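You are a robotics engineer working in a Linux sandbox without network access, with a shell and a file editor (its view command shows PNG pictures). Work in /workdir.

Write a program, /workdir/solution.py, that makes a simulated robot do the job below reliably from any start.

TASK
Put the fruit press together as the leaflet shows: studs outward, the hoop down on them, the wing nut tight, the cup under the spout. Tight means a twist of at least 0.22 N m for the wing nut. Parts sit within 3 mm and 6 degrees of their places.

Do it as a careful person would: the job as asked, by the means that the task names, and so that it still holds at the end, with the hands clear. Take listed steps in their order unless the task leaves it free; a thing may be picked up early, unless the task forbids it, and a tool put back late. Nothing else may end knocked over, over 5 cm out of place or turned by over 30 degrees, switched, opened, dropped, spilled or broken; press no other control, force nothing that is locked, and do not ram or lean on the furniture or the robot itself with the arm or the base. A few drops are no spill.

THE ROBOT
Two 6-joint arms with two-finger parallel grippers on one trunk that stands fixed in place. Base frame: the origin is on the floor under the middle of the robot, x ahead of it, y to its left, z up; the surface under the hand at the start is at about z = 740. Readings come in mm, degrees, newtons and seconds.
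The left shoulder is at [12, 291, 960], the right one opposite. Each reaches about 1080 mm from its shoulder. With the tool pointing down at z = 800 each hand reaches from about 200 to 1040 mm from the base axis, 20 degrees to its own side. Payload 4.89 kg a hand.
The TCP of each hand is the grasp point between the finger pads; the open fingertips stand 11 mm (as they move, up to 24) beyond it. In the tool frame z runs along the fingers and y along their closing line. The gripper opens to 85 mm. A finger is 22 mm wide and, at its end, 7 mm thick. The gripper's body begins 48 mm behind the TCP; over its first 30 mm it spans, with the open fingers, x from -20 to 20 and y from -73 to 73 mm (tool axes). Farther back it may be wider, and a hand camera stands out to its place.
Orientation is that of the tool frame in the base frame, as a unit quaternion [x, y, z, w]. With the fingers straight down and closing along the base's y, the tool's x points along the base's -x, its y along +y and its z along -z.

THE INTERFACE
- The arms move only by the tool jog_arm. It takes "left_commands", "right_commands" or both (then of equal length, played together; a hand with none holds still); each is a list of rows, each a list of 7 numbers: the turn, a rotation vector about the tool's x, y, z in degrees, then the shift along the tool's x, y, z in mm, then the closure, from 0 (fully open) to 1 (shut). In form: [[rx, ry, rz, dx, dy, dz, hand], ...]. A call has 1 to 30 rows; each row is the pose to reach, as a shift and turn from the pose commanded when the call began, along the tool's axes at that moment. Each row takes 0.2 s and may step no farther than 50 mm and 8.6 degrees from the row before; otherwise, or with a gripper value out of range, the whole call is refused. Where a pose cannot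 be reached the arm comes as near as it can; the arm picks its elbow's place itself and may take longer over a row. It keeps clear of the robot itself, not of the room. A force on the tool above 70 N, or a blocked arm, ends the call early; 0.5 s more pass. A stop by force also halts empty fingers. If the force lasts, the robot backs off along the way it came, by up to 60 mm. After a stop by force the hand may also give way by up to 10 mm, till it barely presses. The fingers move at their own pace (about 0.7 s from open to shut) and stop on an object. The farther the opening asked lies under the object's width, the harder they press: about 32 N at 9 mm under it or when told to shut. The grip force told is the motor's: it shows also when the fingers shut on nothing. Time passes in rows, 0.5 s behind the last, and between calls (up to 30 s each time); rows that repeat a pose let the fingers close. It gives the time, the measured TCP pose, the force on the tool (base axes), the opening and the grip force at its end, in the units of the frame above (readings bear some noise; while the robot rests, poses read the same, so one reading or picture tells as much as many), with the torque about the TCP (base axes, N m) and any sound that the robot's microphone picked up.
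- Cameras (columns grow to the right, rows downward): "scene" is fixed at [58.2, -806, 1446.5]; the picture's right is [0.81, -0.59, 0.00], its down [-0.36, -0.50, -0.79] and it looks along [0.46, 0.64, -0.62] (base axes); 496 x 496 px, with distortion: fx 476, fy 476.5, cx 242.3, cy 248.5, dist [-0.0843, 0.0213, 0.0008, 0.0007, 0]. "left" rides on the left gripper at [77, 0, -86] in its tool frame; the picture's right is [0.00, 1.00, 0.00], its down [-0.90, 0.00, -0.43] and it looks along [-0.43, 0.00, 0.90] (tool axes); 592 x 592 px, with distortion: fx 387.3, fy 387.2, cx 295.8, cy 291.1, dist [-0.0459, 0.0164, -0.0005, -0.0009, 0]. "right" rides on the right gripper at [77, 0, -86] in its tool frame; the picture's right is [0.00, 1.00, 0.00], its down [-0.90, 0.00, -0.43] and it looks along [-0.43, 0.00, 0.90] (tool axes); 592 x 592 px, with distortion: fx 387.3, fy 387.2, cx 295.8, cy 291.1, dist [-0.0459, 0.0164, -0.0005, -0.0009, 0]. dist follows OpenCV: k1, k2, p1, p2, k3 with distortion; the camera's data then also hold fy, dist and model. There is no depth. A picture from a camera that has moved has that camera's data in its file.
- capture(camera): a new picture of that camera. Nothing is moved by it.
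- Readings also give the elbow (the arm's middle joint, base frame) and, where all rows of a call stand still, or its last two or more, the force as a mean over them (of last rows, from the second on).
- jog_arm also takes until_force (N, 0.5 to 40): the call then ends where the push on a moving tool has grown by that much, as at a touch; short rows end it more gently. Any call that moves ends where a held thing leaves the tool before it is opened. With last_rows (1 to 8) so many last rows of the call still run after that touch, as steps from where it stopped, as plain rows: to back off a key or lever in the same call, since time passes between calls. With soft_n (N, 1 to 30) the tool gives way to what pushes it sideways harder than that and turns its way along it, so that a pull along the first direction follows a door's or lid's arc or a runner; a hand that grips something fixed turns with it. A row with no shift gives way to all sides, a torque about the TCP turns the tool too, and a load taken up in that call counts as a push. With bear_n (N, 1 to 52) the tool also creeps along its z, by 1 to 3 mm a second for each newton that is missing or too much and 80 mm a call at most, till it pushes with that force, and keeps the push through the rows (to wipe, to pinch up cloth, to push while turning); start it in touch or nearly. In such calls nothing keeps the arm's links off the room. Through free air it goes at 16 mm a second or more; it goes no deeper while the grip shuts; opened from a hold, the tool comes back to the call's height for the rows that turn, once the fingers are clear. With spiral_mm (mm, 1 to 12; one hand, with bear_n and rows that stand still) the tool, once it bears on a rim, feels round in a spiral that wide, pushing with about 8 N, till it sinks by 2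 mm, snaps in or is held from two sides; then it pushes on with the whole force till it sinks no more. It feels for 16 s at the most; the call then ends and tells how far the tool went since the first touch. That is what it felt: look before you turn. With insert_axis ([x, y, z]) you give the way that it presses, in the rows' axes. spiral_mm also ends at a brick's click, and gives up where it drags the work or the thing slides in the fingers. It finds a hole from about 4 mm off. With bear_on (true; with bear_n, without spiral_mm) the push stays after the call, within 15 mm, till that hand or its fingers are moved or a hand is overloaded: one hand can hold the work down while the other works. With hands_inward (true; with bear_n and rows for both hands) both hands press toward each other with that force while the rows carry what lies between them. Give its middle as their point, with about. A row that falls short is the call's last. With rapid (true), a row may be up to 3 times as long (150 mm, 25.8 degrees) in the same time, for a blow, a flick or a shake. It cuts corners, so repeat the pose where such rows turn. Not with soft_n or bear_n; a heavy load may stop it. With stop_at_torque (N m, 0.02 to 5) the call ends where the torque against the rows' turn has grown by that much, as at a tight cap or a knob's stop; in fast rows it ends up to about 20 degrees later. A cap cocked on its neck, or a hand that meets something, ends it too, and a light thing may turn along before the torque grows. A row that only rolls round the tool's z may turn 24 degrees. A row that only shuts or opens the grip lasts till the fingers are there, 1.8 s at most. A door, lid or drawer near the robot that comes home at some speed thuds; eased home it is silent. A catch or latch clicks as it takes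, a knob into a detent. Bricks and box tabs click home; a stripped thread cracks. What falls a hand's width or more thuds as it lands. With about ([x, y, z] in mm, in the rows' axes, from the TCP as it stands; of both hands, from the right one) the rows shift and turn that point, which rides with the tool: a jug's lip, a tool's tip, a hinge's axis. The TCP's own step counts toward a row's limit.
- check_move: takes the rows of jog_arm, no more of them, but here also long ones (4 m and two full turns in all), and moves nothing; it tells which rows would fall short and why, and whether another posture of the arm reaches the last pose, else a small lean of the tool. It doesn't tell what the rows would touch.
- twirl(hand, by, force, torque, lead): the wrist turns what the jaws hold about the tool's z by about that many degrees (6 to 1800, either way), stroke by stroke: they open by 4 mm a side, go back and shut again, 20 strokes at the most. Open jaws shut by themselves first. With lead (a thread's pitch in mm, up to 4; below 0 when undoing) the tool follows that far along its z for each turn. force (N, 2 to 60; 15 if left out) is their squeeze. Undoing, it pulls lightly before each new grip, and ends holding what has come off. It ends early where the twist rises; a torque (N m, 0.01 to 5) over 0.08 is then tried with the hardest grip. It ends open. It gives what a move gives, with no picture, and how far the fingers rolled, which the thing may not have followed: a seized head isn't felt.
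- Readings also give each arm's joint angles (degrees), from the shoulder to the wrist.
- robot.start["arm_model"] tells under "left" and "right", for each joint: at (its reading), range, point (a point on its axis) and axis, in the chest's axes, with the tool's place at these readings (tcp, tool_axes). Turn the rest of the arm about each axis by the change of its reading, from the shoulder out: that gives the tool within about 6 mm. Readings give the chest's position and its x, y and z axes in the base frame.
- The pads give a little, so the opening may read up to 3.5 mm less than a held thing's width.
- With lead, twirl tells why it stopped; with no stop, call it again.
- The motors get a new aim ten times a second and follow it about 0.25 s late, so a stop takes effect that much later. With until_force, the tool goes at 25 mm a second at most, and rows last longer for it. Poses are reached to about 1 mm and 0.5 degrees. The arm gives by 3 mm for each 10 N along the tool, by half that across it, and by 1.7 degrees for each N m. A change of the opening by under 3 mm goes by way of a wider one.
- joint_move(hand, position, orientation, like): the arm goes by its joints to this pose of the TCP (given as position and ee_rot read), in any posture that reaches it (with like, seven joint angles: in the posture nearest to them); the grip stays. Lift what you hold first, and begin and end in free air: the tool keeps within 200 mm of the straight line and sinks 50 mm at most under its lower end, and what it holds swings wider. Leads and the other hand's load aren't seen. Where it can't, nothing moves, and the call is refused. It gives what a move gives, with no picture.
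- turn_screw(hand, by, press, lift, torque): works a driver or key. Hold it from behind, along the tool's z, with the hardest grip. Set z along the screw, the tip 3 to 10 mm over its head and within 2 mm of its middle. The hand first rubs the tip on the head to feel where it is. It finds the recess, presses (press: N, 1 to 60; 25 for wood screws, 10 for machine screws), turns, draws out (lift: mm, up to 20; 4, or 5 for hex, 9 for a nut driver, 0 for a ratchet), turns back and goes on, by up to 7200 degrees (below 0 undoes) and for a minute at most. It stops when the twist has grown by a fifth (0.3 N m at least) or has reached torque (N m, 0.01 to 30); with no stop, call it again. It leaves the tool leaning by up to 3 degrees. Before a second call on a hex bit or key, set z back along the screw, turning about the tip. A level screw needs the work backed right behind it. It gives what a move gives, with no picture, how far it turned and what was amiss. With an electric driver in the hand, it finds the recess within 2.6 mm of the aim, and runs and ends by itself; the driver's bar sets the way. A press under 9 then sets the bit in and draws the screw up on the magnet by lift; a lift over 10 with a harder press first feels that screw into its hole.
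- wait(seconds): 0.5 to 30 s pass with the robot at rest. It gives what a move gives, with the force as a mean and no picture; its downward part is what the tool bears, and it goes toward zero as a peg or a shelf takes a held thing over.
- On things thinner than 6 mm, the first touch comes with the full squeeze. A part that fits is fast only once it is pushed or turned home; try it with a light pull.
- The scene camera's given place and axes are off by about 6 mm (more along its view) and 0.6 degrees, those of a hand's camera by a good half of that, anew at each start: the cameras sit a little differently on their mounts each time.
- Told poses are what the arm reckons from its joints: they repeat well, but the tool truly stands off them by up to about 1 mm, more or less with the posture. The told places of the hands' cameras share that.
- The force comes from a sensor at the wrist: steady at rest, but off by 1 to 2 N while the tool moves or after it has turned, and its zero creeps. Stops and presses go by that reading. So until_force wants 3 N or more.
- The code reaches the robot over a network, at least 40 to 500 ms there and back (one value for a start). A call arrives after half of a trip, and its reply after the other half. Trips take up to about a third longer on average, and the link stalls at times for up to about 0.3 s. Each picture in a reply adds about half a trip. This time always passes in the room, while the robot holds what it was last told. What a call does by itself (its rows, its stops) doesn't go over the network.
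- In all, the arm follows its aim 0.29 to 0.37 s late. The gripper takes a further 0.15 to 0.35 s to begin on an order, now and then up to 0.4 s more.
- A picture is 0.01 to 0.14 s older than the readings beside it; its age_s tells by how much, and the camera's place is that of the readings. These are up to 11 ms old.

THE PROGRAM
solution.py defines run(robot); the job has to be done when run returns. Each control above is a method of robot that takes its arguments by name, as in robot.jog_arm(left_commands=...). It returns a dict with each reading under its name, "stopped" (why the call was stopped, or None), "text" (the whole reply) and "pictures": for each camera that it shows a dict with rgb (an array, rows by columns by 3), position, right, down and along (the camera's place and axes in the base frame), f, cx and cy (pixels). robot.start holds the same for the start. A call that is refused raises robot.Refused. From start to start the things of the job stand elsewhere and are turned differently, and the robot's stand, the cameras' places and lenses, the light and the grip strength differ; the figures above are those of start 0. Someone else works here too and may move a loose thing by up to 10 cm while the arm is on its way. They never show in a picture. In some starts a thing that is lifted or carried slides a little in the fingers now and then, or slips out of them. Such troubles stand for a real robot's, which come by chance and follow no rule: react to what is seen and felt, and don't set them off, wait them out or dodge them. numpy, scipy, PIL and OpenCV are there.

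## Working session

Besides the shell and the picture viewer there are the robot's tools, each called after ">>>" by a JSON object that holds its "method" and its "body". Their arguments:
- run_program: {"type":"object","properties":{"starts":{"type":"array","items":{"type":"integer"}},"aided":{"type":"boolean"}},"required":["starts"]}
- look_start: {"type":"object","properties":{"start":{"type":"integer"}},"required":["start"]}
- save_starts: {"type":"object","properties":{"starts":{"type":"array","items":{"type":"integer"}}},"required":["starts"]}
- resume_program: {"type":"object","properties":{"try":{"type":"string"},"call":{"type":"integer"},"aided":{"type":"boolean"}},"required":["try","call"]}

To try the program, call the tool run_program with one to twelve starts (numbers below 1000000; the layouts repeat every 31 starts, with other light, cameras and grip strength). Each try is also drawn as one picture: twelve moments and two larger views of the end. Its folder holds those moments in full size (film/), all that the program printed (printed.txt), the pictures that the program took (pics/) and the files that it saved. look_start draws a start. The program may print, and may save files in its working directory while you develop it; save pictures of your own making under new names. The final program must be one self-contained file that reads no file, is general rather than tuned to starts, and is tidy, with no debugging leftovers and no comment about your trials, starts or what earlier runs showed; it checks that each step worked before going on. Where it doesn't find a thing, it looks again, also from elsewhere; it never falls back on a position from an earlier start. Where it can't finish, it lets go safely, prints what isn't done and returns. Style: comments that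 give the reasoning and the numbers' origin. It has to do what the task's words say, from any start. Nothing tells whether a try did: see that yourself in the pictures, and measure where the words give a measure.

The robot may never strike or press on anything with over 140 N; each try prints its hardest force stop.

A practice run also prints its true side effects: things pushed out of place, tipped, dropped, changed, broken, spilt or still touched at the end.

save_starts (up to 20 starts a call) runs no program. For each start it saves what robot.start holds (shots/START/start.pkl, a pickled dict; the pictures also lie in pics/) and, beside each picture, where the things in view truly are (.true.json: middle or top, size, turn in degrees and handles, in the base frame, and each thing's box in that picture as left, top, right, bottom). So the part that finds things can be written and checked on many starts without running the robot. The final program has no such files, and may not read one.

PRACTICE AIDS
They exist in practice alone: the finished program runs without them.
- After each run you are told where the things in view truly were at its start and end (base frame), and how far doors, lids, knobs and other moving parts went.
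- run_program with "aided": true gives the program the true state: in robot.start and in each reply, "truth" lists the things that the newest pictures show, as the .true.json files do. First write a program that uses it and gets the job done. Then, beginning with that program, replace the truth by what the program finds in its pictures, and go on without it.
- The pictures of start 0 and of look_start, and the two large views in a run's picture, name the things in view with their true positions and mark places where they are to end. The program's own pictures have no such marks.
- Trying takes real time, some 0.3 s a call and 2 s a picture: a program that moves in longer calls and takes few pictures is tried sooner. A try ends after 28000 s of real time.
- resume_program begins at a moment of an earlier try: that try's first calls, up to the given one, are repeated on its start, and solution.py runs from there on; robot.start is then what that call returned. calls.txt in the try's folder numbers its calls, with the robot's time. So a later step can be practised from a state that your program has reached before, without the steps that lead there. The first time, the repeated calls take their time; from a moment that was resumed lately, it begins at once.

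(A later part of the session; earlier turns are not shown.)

View /workdir/tmp/m0.png

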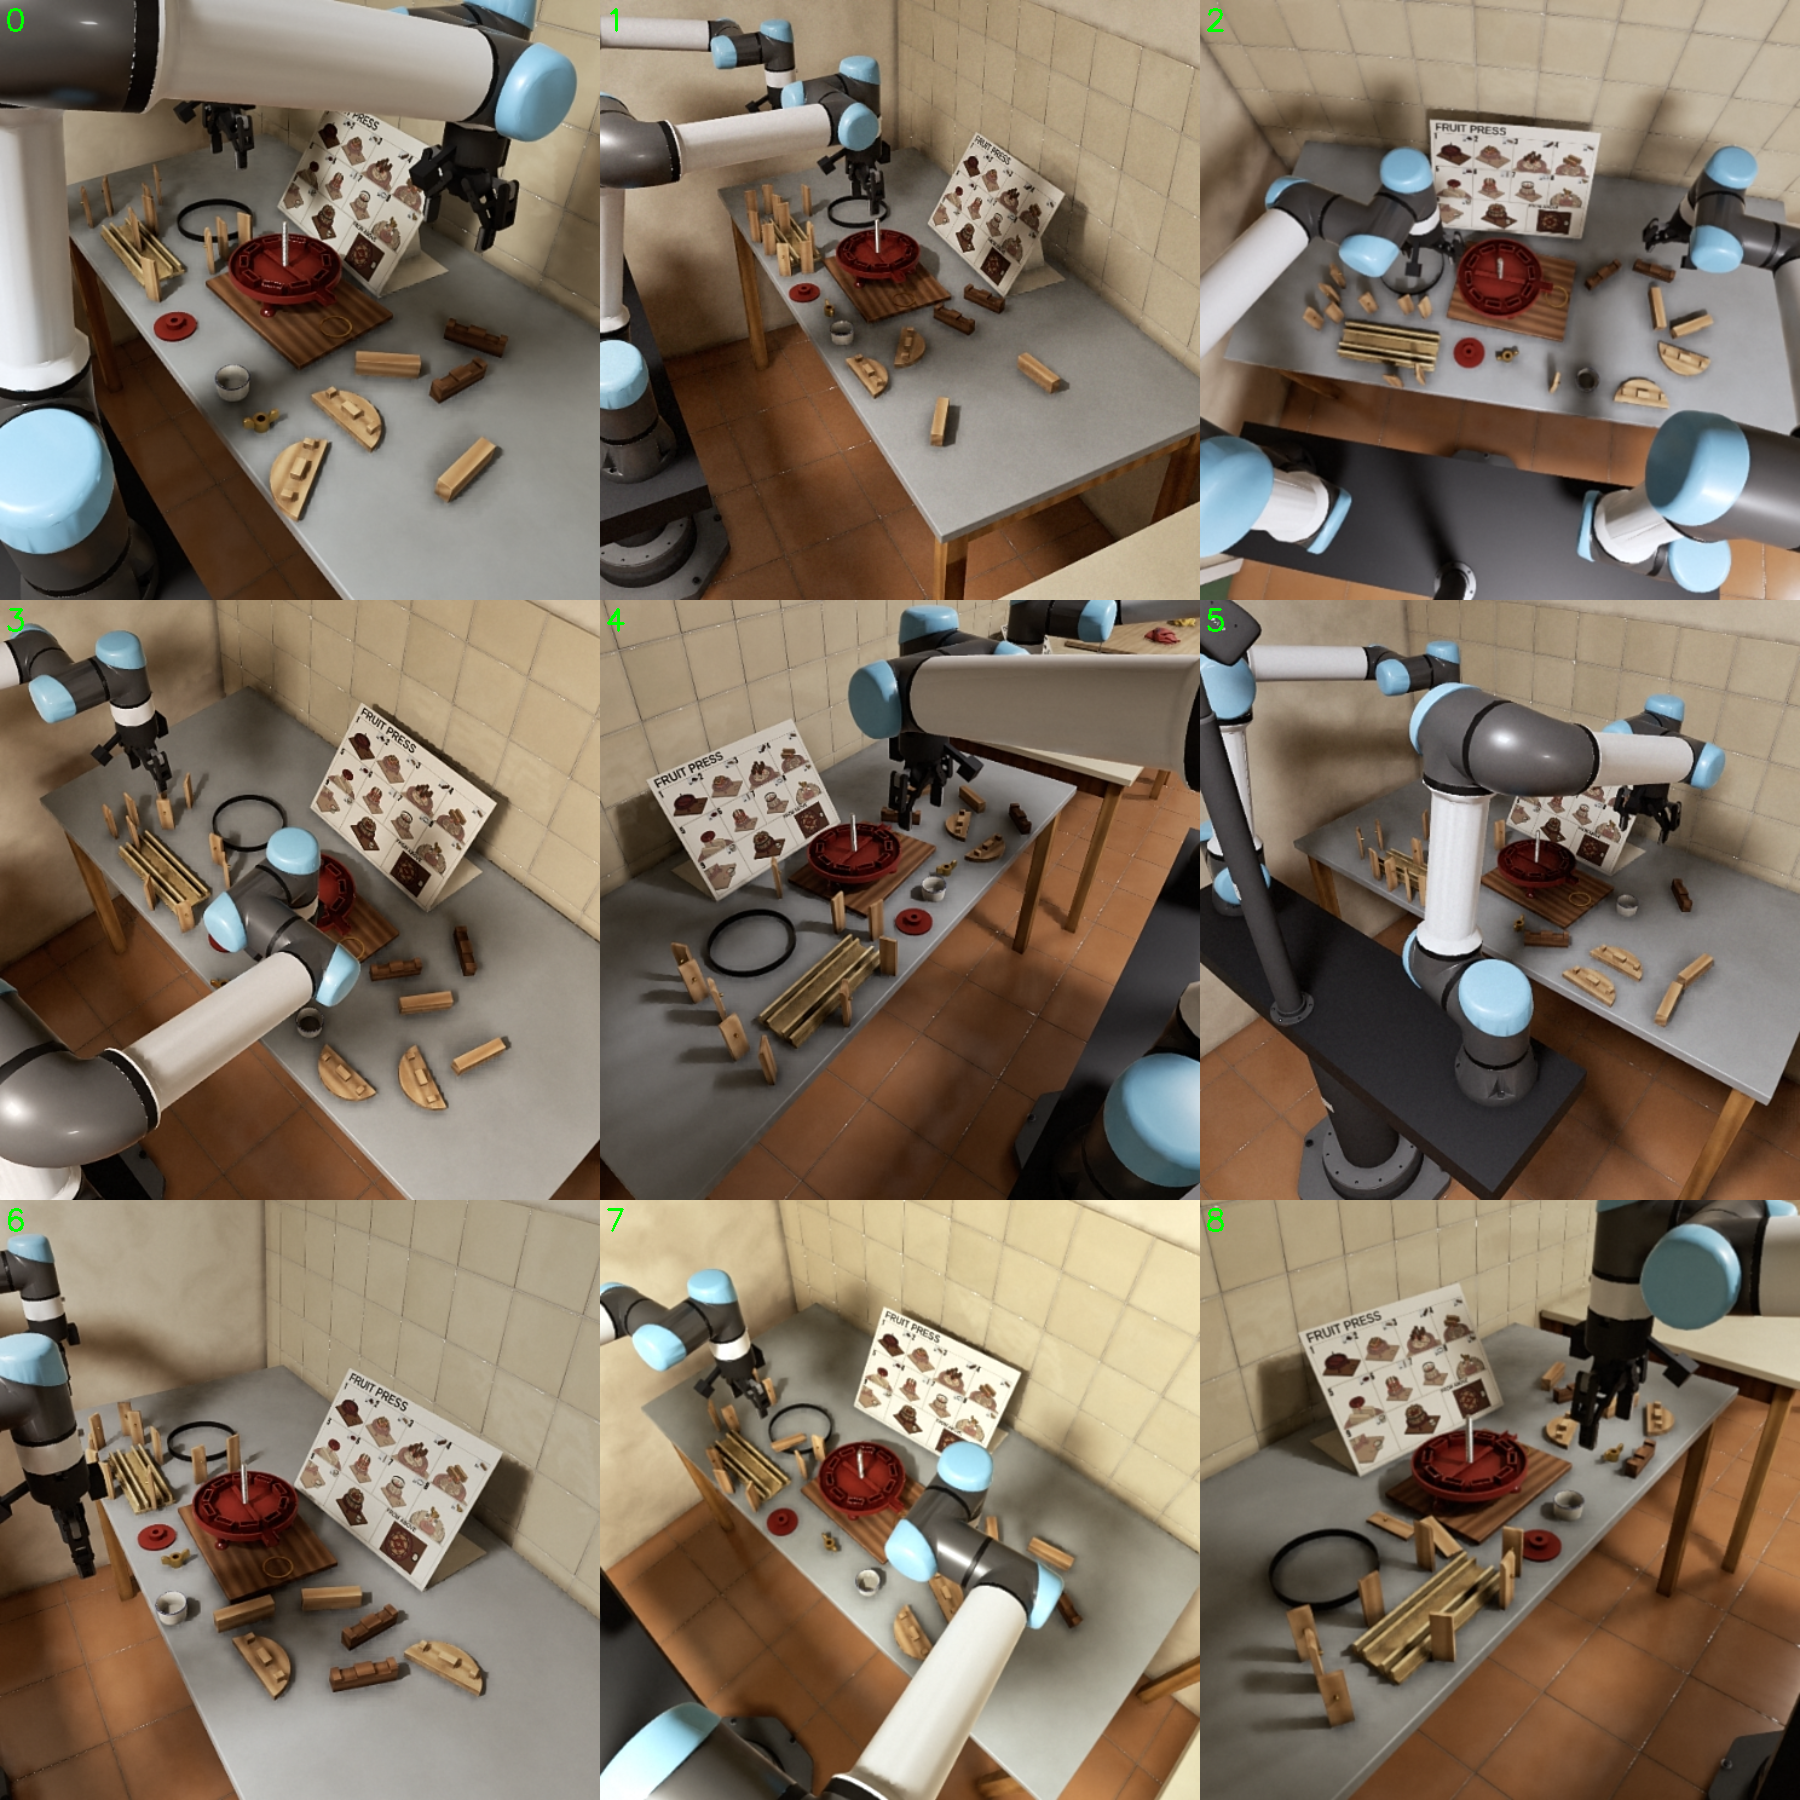

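View /workdir/tmp/m1.png

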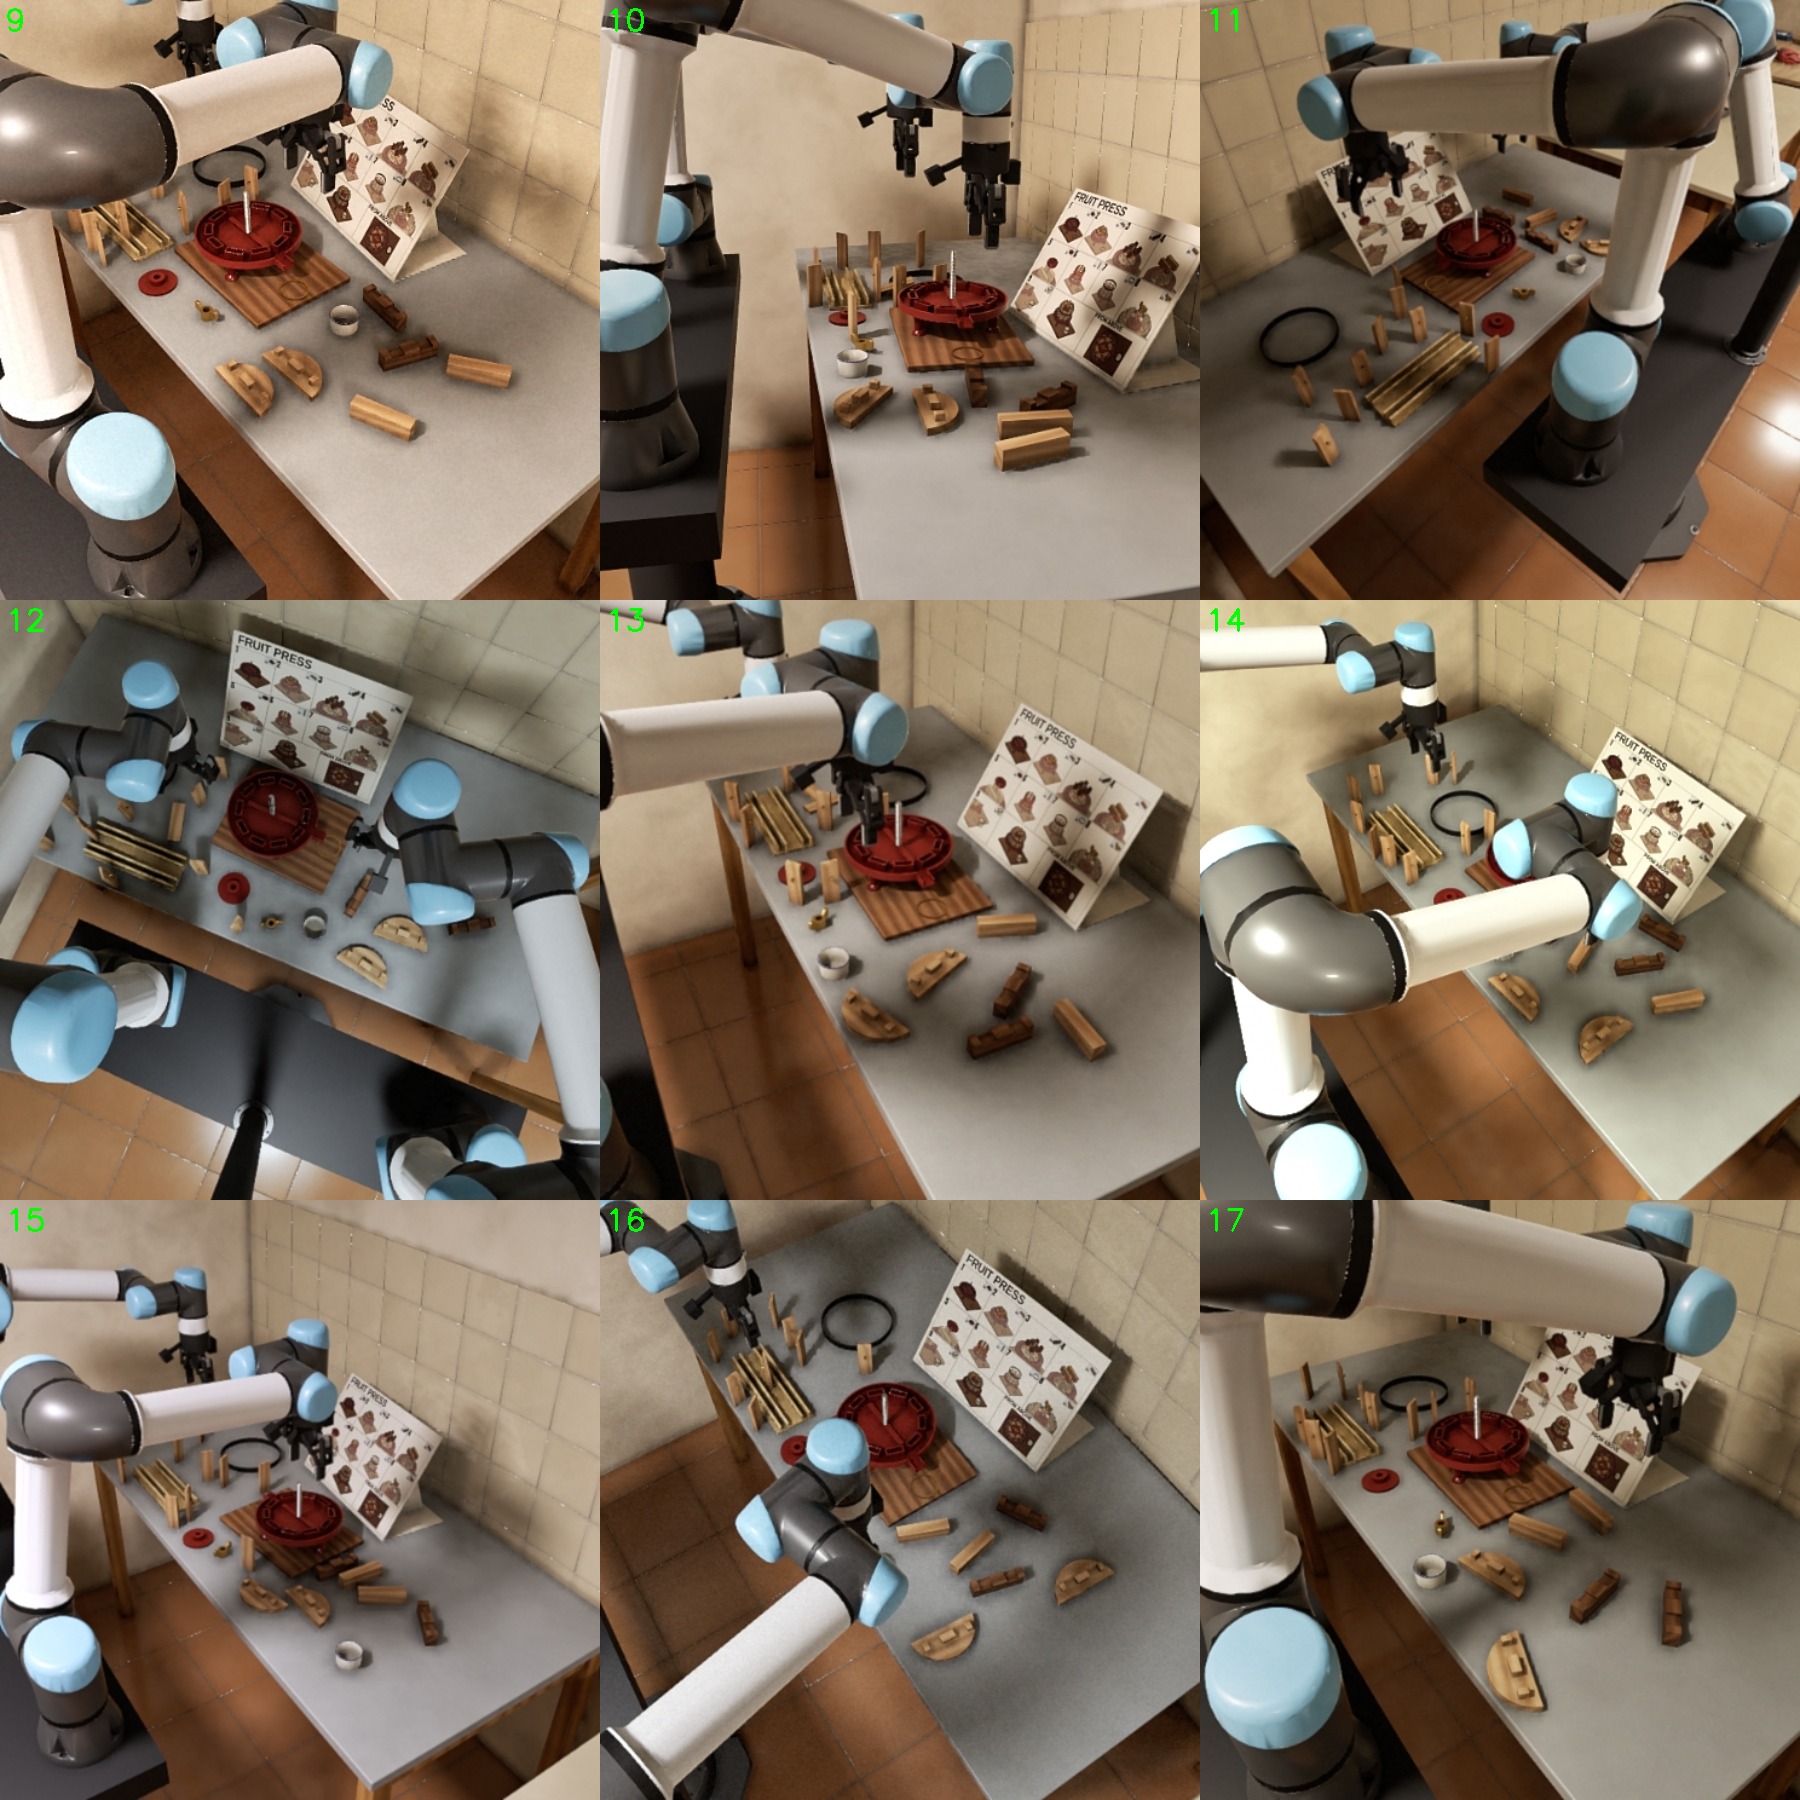

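View /workdir/tmp/m2.png

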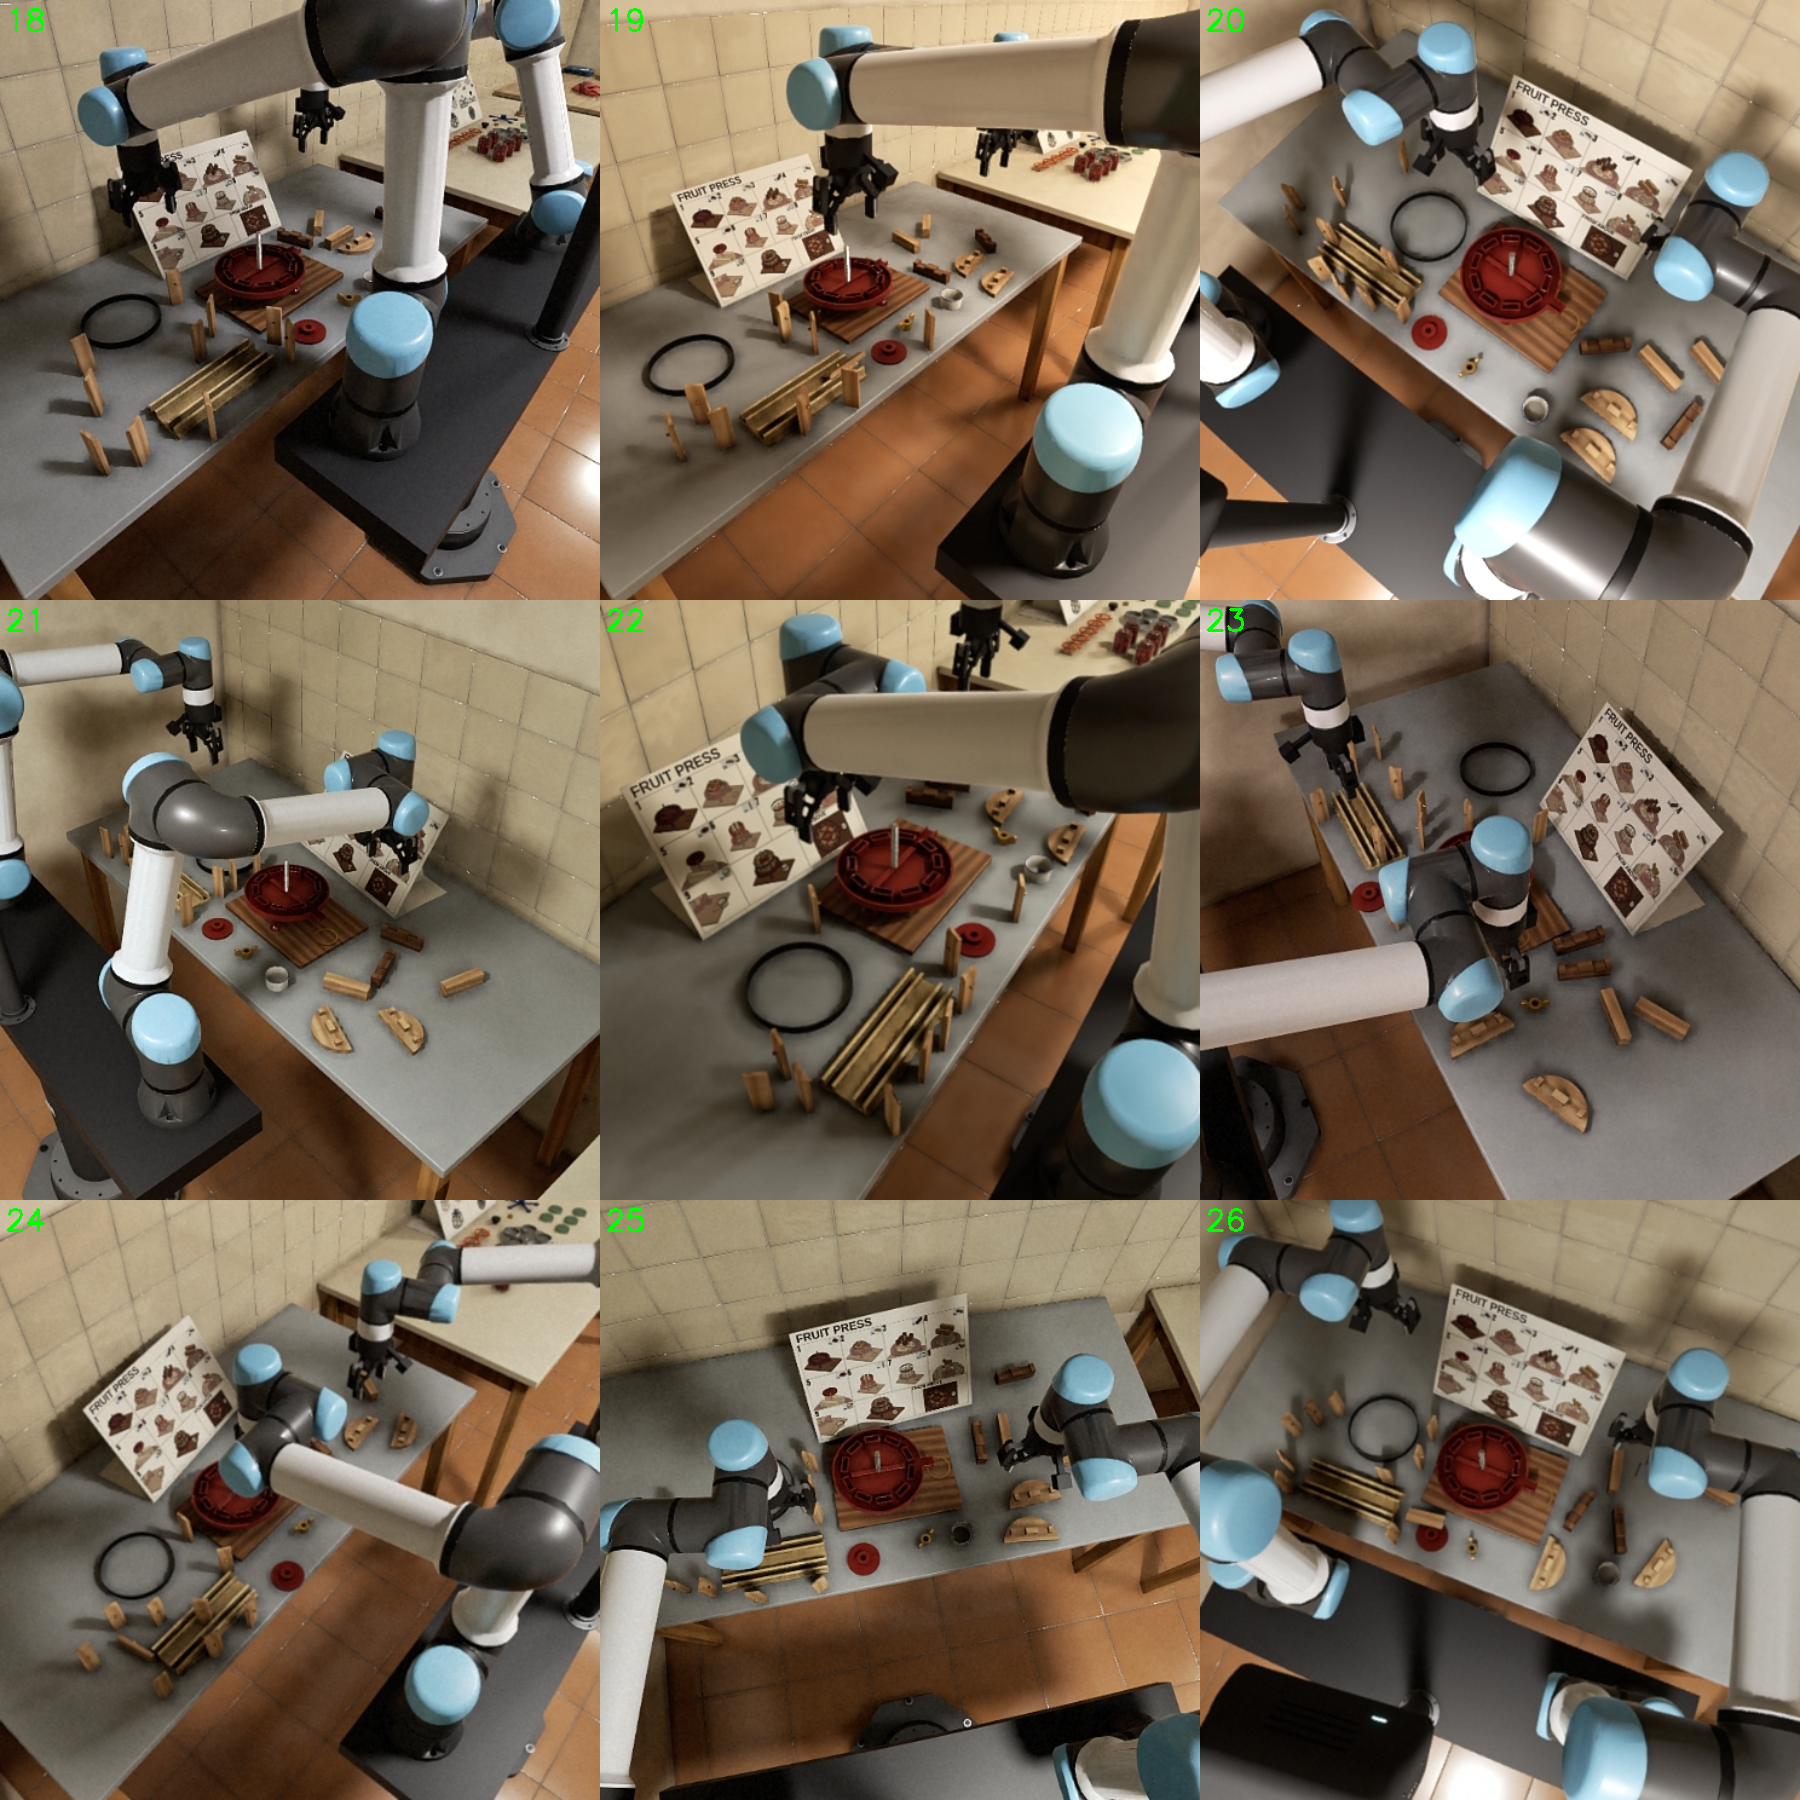

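```bash
cd /workdir; mkdir -p dev; cat > dev/basic.py <<'E'
import numpy as np, cv2, json, os, time, pickle
from scipy.spatial.transform import Rotation as Rot
DOWN=np.diag([-1.,1,-1])
def Rz(a): return Rot.from_euler('z',a,degrees=True).as_matrix()
def Ry(a): return Rot.from_euler('y',a,degrees=True).as_matrix()
def Rx(a): return Rot.from_euler('x',a,degrees=True).as_matrix()
class Bot:
    def __init__(s,robot):
        s.r=robot; s.last=robot.start
        s.p={h:np.array(s.last[h+'_position'],float) for h in('left','right')}
        s.R={h:Rot.from_quat(s.last[h+'_ee_rot']).as_matrix() for h in('left','right')}
        s.g={h:0. for h in('left','right')}
    def meas(s,h):
        return np.array(s.last[h+'_position'],float),Rot.from_quat(s.last[h+'_ee_rot']).as_matrix()
    def move(s,h,p=None,R=None,g=None,step=40,hold=0,**kw):
        p=s.p[h] if p is None else np.array(p,float); R=s.R[h] if R is None else R
        if g is not None: s.g[h]=g
        d=s.R[h].T@(p-s.p[h]); rv=Rot.from_matrix(s.R[h].T@R).as_rotvec(degrees=True)
        n=max(1,int(np.ceil(max(np.linalg.norm(d)/step,np.linalg.norm(rv)/8))))
        rows=[[*(rv*k/n),*(d*k/n),s.g[h]] for k in range(1,n+1)]
        rows+= [rows[-1]]*hold
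        s.last=s.r.jog_arm(**{h+'_commands':[[float(x) for x in r] for r in rows]},**kw)
        s.p[h]=p; s.R[h]=R
        mp,mR=s.meas(h)
        print(h,'->',p.round(1),'err',(mp-p).round(2),Rot.from_matrix(R.T@mR).as_rotvec(degrees=True).round(2),s.last['stopped'],s.last['clock'],list(s.last.get('pictures',{})),s.last[h+'_wrist_force'],s.last[h+'_width'])
        return s.last
    def look(s,h,target,dist,yaw=0,pitch=25.5):
        # pitch: angle of the view from straight down
        R=Rz(yaw)@Ry(-(pitch-25.5))@DOWN
        al=R@np.array([-0.43,0,0.903])
        cam=np.array(target,float)-dist*al
        s.move(h,cam-R@np.array([77,0,-86.]),R)
        return s.r.capture(camera=h)
E
cat > dev/e1.py <<'E'
def run(robot):
    print(os.getcwd(), os.listdir('.'), [m for m in dir(robot) if m[0]!='_'])
    b=Bot(robot)
    print(robot.start.get('truth'))
    b.move('right',[500,-450,1100])
    r=b.look('left',[810,-70,840],300,0,50)
    print(r['text']); print(r.get('truth'))
    print(b.last['text'])
    for y in (20,-70,-160):
        b.look('left',[840,y,880],190,0,45)
    b.look('left',[593,-40,790],330,0,0)
    b.move('left',[500,300,1100],DOWN)
    for t in ([400,-150,750],[430,-380,750],[700,-380,750]):
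        r=b.look('right',t,300,0,10)
        print(r.get('truth'))
E
cat dev/basic.py dev/e1.py > solution.py
```

```text
(no output)
```

>>> {"method": "run_program", "body": {"starts": [0], "aided": true}}

```text
start 0: the program ran to its end; ended at 22 s after 18 calls; force stops 0; side effects: none; picture: runs/004_start0/film.png
truly, at the start (base frame, mm): press base middle [593.0, -76.0, 825.0], turned -87.0 degrees; basket stave middle [357.0, 451.0, 789.0], turned -99.0 degrees; basket stave middle [471.0, 326.0, 789.0], turned 106.0 degrees; basket stave middle [505.0, 118.0, 789.0], turned -107.0 degrees; basket stave middle [610.0, 137.0, 789.0], turned 114.0 degrees; basket stave middle [369.0, 95.0, 789.0], turned 117.0 degrees; basket stave middle [412.0, 271.0, 799.0], turned 82.0 degrees; basket stave middle [418.0, 476.0, 789.0], turned -116.0 degrees; basket stave middle [550.0, 458.0, 789.0], turned 70.0 degrees; basket stave middle [558.0, 143.0, 789.0], turned 87.0 degrees; basket stave middle [492.0, 382.0, 789.0], turned 85.0 degrees; iron hoop middle [614.0, 289.0, 748.0], turned -91.0 degrees; half round board middle [356.0, -401.0, 754.0], turned 35.0 degrees; notched block middle [790.0, -361.0, 757.0], turned 26.0 degrees; plain block middle [609.0, -321.0, 757.0], turned -130.0 degrees; half round board middle [499.0, -365.0, 754.0], turned -86.0 degrees
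truly, at the end (base frame, mm): press base middle [593.0, -76.0, 825.0], turned -87.0 degrees; basket stave middle [471.0, 326.0, 789.0], turned 106.0 degrees; basket stave middle [505.0, 118.0, 789.0], turned -107.0 degrees; basket stave middle [610.0, 137.0, 789.0], turned 114.0 degrees; basket stave middle [369.0, 95.0, 789.0], turned 117.0 degrees; basket stave middle [412.0, 271.0, 799.0], turned 82.0 degrees; basket stave middle [558.0, 143.0, 789.0], turned 87.0 degrees; iron hoop middle [614.0, 289.0, 748.0], turned -91.0 degrees; half round board middle [356.0, -401.0, 754.0], turned 35.0 degrees; notched block middle [790.0, -361.0, 757.0], turned 26.0 degrees; plain block middle [609.0, -321.0, 757.0], turned -130.0 degrees; half round board middle [499.0, -365.0, 754.0], turned -86.0 degrees; notched block middle [684.0, -416.0, 757.0], turned -92.0 degrees; plain block middle [557.0, -544.0, 757.0], turned 97.0 degrees; pressure plate middle [362.0, -8.0, 749.0], turned 132.0 degrees; juice cup middle [370.0, -209.0, 757.0], turned -17.0 degrees
9.0, -365.0, 754.0], 'size': [137.0, 62.0, 28.0], 'yaw': -86.0, 'tilt': 0, 'foot_top_z': [740.0, 768.0]}]
right -> [ 699.3 -380.   942.1] err [-0.    0.7   0.23] [0.23 0.01 0.03] None 21.8 [] [-0.1, 0.7, -0.9] 85.1
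[{'name': 'press base', 'centre': [593.0, -76.0, 825.0], 'size': [308.0, 232.0, 170.0], 'yaw': -87.0, 'tilt': 0, 'foot_top_z': [740.0, 910.0]}, {'name': 'basket stave', 'centre': [357.0, 451.0, 789.0], 'size': [32.0, 16.0, 98.0], 'yaw': -99.0, 'tilt': 0, 'foot_top_z': [740.0, 838.0]}, {'name': 'basket stave', 'centre': [471.0, 326.0, 789.0], 'size': [32.0, 16.0, 98.0], 'yaw': 106.0, 'tilt': 0, 'foot_top_z': [740.0, 838.0]}, {'name': 'basket stave', 'centre': [505.0, 118.0, 789.0], 'size': [32.0, 16.0, 98.0], 'yaw': -107.0, 'tilt': 0, 'foot_top_z': [740.0, 838.0]}, {'name': 'basket stave', 'centre': [610.0, 137.0, 789.0], 'size': [32.0, 16.0, 98.0], 'yaw': 114.0, 'tilt': 0, 'foot_top_z': [740.0, 838.0]}, {'name': 'basket stave', 'centre': [369.0, 95.0, 789.0], 'size': [32.0, 16.0, 98.0], 'yaw': 117.0, 'tilt': 0, 'foot_top_z': [740.0, 838.0]}, {'name': 'basket stave', 'centre': [412.0, 271.0, 799.0], 'size': [32.0, 16.0, 98.0], 'yaw': 82.0, 'tilt': 0, 'foot_top_z': [750.0, 848.0]}, {'name': 'basket stave', 'centre': [418.0, 476.0, 789.0], 'size': [32.0, 16.0, 98.0], 'yaw': -116.0, 'tilt': 0, 'foot_top_z': [740.0, 838.0]}, {'name': 'basket stave', 'centre': [550.0, 458.0, 789.0], 'size': [32.0, 16.0, 98.0], 'yaw': 70.0, 'tilt': 0, 'foot_top_z': [740.0, 838.0]}, {'name': 'basket stave', 'centre': [558.0, 143.0, 789.0], 'size': [32.0, 16.0, 98.0], 'yaw': 87.0, 'tilt': 0, 'foot_top_z': [740.0, 838.0]}, {'name': 'basket stave', 'centre': [492.0, 382.0, 789.0], 'size': [32.0, 16.0, 98.0], 'yaw': 85.0, 'tilt': 0, 'foot_top_z': [740.0, 838.0]}, {'name': 'iron hoop', 'centre': [614.0, 289.0, 748.0], 'size': [182.0, 182.0, 16.0], 'yaw': -91.0, 'tilt': 0, 'foot_top_z': [740.0, 756.0]}, {'name': 'half round board', 'centre': [356.0, -401.0, 754.0], 'size': [137.0, 62.0, 28.0], 'yaw':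 35.0, 'tilt': 0, 'foot_top_z': [740.0, 768.0]}, {'name': 'notched block', 'centre': [790.0, -361.0, 757.0], 'size': [24.0, 108.0, 34.0], 'yaw': 26.0, 'tilt': 0, 'foot_top_z': [740.0, 774.0]}, {'name': 'plain block', 'centre': [609.0, -321.0, 757.0], 'size': [24.0, 108.0, 34.0], 'yaw': -130.0, 'tilt': 0, 'foot_top_z': [740.0, 774.0]}, {'name': 'half round board', 'centre': [499.0, -365.0, 754.0], 'size': [137.0, 62.0, 28.0], 'yaw': -86.0, 'tilt': 0, 'foot_top_z': [740.0, 768.0]}]
```

```bash
cd /workdir; ls runs/004_start0 runs/004_start0/*/; cut -c1-300 runs/004_start0/printed.txt; cat runs/004_start0/calls.txt | cut -c1-200
```

```text
runs/004_start0:
calls.txt
film
film.png
pics
printed.txt
solution.py

runs/004_start0/film/:
00_0s.png
01_0s.png
02_6s.png
03_6s.png
04_6s.png
05_11s.png
06_11s.png
07_17s.png
08_17s.png
09_17s.png
10_22s.png
11_22s.png

runs/004_start0/pics/:
000_left.json
000_left.png
000_right.json
000_right.png
000_scene.json
000_scene.png
003_left.json
003_left.png
006_left.json
006_left.png
008_left.json
008_left.png
010_left.json
010_left.png
013_left.json
013_left.png
017_right.json
017_right.png
019_right.json
019_right.png
021_right.json
021_right.png
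/workdir/runs/004_start0 ['.link', 'solution.py', 'printed.txt', 'pics'] ['Refused', 'start']
[{'name': 'press base', 'centre': [593.0, -76.0, 825.0], 'size': [308.0, 232.0, 170.0], 'yaw': -87.0, 'tilt': 0, 'foot_top_z': [740.0, 910.0]}, {'name': 'basket stave', 'centre': [357.0, 451.0, 789.0], 'size': [32.0, 16.0, 98.0], 'yaw': -99.0, 'tilt': 0, 'foot_top_z': [740.0, 838.0]}, {'name': 'bask
right -> [ 500. -450. 1100.] err [0.  0.2 0.2] [-0.11 -0.23  0.  ] None 1.6 [] [0.5, 0.3, 0.0] 85.1
left -> [686.  -70.  986.7] err [-0.51  0.2   0.71] [-0.05  0.37 -0.22] None 3.6 [] [-0.6, 0.0, 0.0] 85.1
taken
[{'name': 'press base', 'centre': [593.0, -76.0, 825.0], 'size': [308.0, 232.0, 170.0], 'yaw': -87.0, 'tilt': 0, 'foot_top_z': [740.0, 910.0]}, {'name': 'basket stave', 'centre': [357.0, 451.0, 789.0], 'size': [32.0, 16.0, 98.0], 'yaw': -99.0, 'tilt': 0, 'foot_top_z': [740.0, 838.0]}, {'name': 'bask
clock: 3.6
left_position: [685.5, -69.8, 987.4]
left_ee_rot: [-0.002, 0.978, 0.0, 0.209]
left_wrist_force: [-0.6, 0.0, 0.0]
left_wrist_torque: [-0.03, -0.04, 0.04]
left_width: 85.1
left_grip_force: 0.0
left_joint angles: [32.2, 35.2, 0.0, 74.8, 130.7, 102.6, 30.1]
left_elbow: [263.8, 283.0, 1307.1]
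right_position: [500.1, -449.5, 1100.4]
right_ee_rot: [0.0, 1.0, -0.001, 0.0]
right_wrist_force: [0.4, 0.0, -0.1]
right_wrist_torque: [-0.01, 0.07, -0.02]
right_width: 85.1
right_grip_force: 0.1
right_joint angles: [-21.4, -9.5, 0.0, 104.9, 95.5, 90.1, -21.4]
right_elbow: [-3.0, -388.0, 1379.1]
left joints allow a turn about the tool's z of: [200.0, -140.0]
chest position: [-0.1, -0.0, 959.9]
chest axes: [[1.0, -0.0001, 0.0], [0.0001, 1.0, 0.0001], [0.0, -0.0001, 1.0]]
left -> [807.   20.  959.1] err [0.29 0.4  0.31] [ 0.07  0.05 -0.25] None 5.6 [] [-1.2, 0.1, -0.3] 85.1
left -> [807.  -70.  959.1] err [ 0.09 -0.1   0.61] [-0.04 -0.08 -0.23] None 7.3 [] [-0.9, -0.3, 0.0] 85.1
left -> [ 807.  -160.   959.1] err [-0.31 -0.1   0.21] [-0.04 -0.08 -0.23] None 9.0 [] [-0.4, -0.4, -0.1] 85.1
left -> [ 625.7  -40.  1009.3] err [ 0.01 -0.4   0.62] [ 0.03 -0.32 -0.11] None 11.3 [] [1.2, -1.0, -0.7] 85.1
left -> [ 500.  300. 1100.] err [ 0.1  0.5 -0.2] [ 0.11 -0.11 -0.11] None 14.4 [] [0.1, 0.4, -0.5] 85.1
right -> [ 399.3 -150.   942.1] err [-0.5  -0.2   0.33] [ 0.34 -0.1   0.05] None 17.0 [] [0.5, 0.6, -0.6] 85.1
[{'name': 'press base', 'centre': [593.0, -76.0, 825.0], 'size': [308.0, 232.0, 170.0], 'yaw': -87.0, 'tilt': 0, 'foot_top_z': [740.0, 910.0]}, {'name': 'basket stave', 'centre': [357.0, 451.0, 789.0], 'size': [32.0, 16.0, 98.0], 'yaw': -99.0, 'tilt': 0, 'foot_top_z': [740.0, 838.0]}, {'name': 'bask
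right -> [ 429.3 -380.   942.1] err [-0.1   0.5   0.33] [-0.11 -0.1  -0.02] None 19.3 [] [-0.1, 0.9, -0.7] 85.1
[{'name': 'press base', 'centre': [593.0, -76.0, 825.0], 'size': [308.0, 232.0, 170.0], 'yaw': -87.0, 'tilt': 0, 'foot_top_z': [740.0, 910.0]}, {'name': 'basket stave', 'centre': [357.0, 451.0, 789.0], 'size': [32.0, 16.0, 98.0], 'yaw': -99.0, 'tilt': 0, 'foot_top_z': [740.0, 838.0]}, {'name': 'bask
right -> [ 699.3 -380.   942.1] err [-0.    0.7   0.23] [0.23 0.01 0.03] None 21.8 [] [-0.1, 0.7, -0.9] 85.1
[{'name': 'press base', 'centre': [593.0, -76.0, 825.0], 'size': [308.0, 232.0, 170.0], 'yaw': -87.0, 'tilt': 0, 'foot_top_z': [740.0, 910.0]}, {'name': 'basket stave', 'centre': [357.0, 451.0, 789.0], 'size': [32.0, 16.0, 98.0], 'yaw': -99.0, 'tilt': 0, 'foot_top_z': [740.0, 838.0]}, {'name': 'bask
1 1.6 s jog_arm
2 3.6 s jog_arm
3 3.8 s capture
4 5.6 s jog_arm
5 5.8 s capture
6 7.3 s jog_arm
7 7.4 s capture
8 9.0 s jog_arm
9 9.1 s capture
10 11.3 s jog_arm
11 11.4 s capture
12 14.4 s jog_arm
13 17.0 s jog_arm
14 17.2 s capture
15 19.3 s jog_arm
16 19.5 s capture
17 21.8 s jog_arm
18 22.0 s capture
```

```bash
cd /workdir; cat > dev/mont.py <<'E'
import sys,cv2,numpy as np
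# usage: mont.py out cols scale rot files...
out,cols,sc,rot=sys.argv[1],int(sys.argv[2]),float(sys.argv[3]),int(sys.argv[4])
ims=[]
for f in sys.argv[5:]:
    crop=None
    if ':' in f: f,c=f.split(':'); crop=[int(x) for x in c.split(',')]
    im=cv2.imread(f)
    if crop: im=im[crop[1]:crop[3],crop[0]:crop[2]]
    if rot: im=im[::-1,::-1]
    im=cv2.resize(im,None,fx=sc,fy=sc,interpolation=cv2.INTER_CUBIC if sc>1 else cv2.INTER_AREA)
    if ims and im.shape!=ims[0].shape: im=cv2.resize(im,ims[0].shape[1::-1],interpolation=cv2.INTER_CUBIC)
    cv2.putText(im,f.split('/')[-1][:-4],(3,14),0,0.5,(0,255,0),1)
    ims.append(im)
while len(ims)%cols: ims.append(ims[0]*0)
cv2.imwrite(out,np.vstack([np.hstack(ims[i:i+cols]) for i in range(0,len(ims),cols)]))
E
P=runs/004_start0/pics; python3 dev/mont.py tmp/a.png 2 1.6 1 $P/003_left.png $P/006_left.png $P/008_left.png $P/010_left.png;  python3 dev/mont.py tmp/b.png 2 1.5 1 $P/013_left.png $P/017_right.png $P/019_right.png $P/021_right.png
```

```text
(no output)
```

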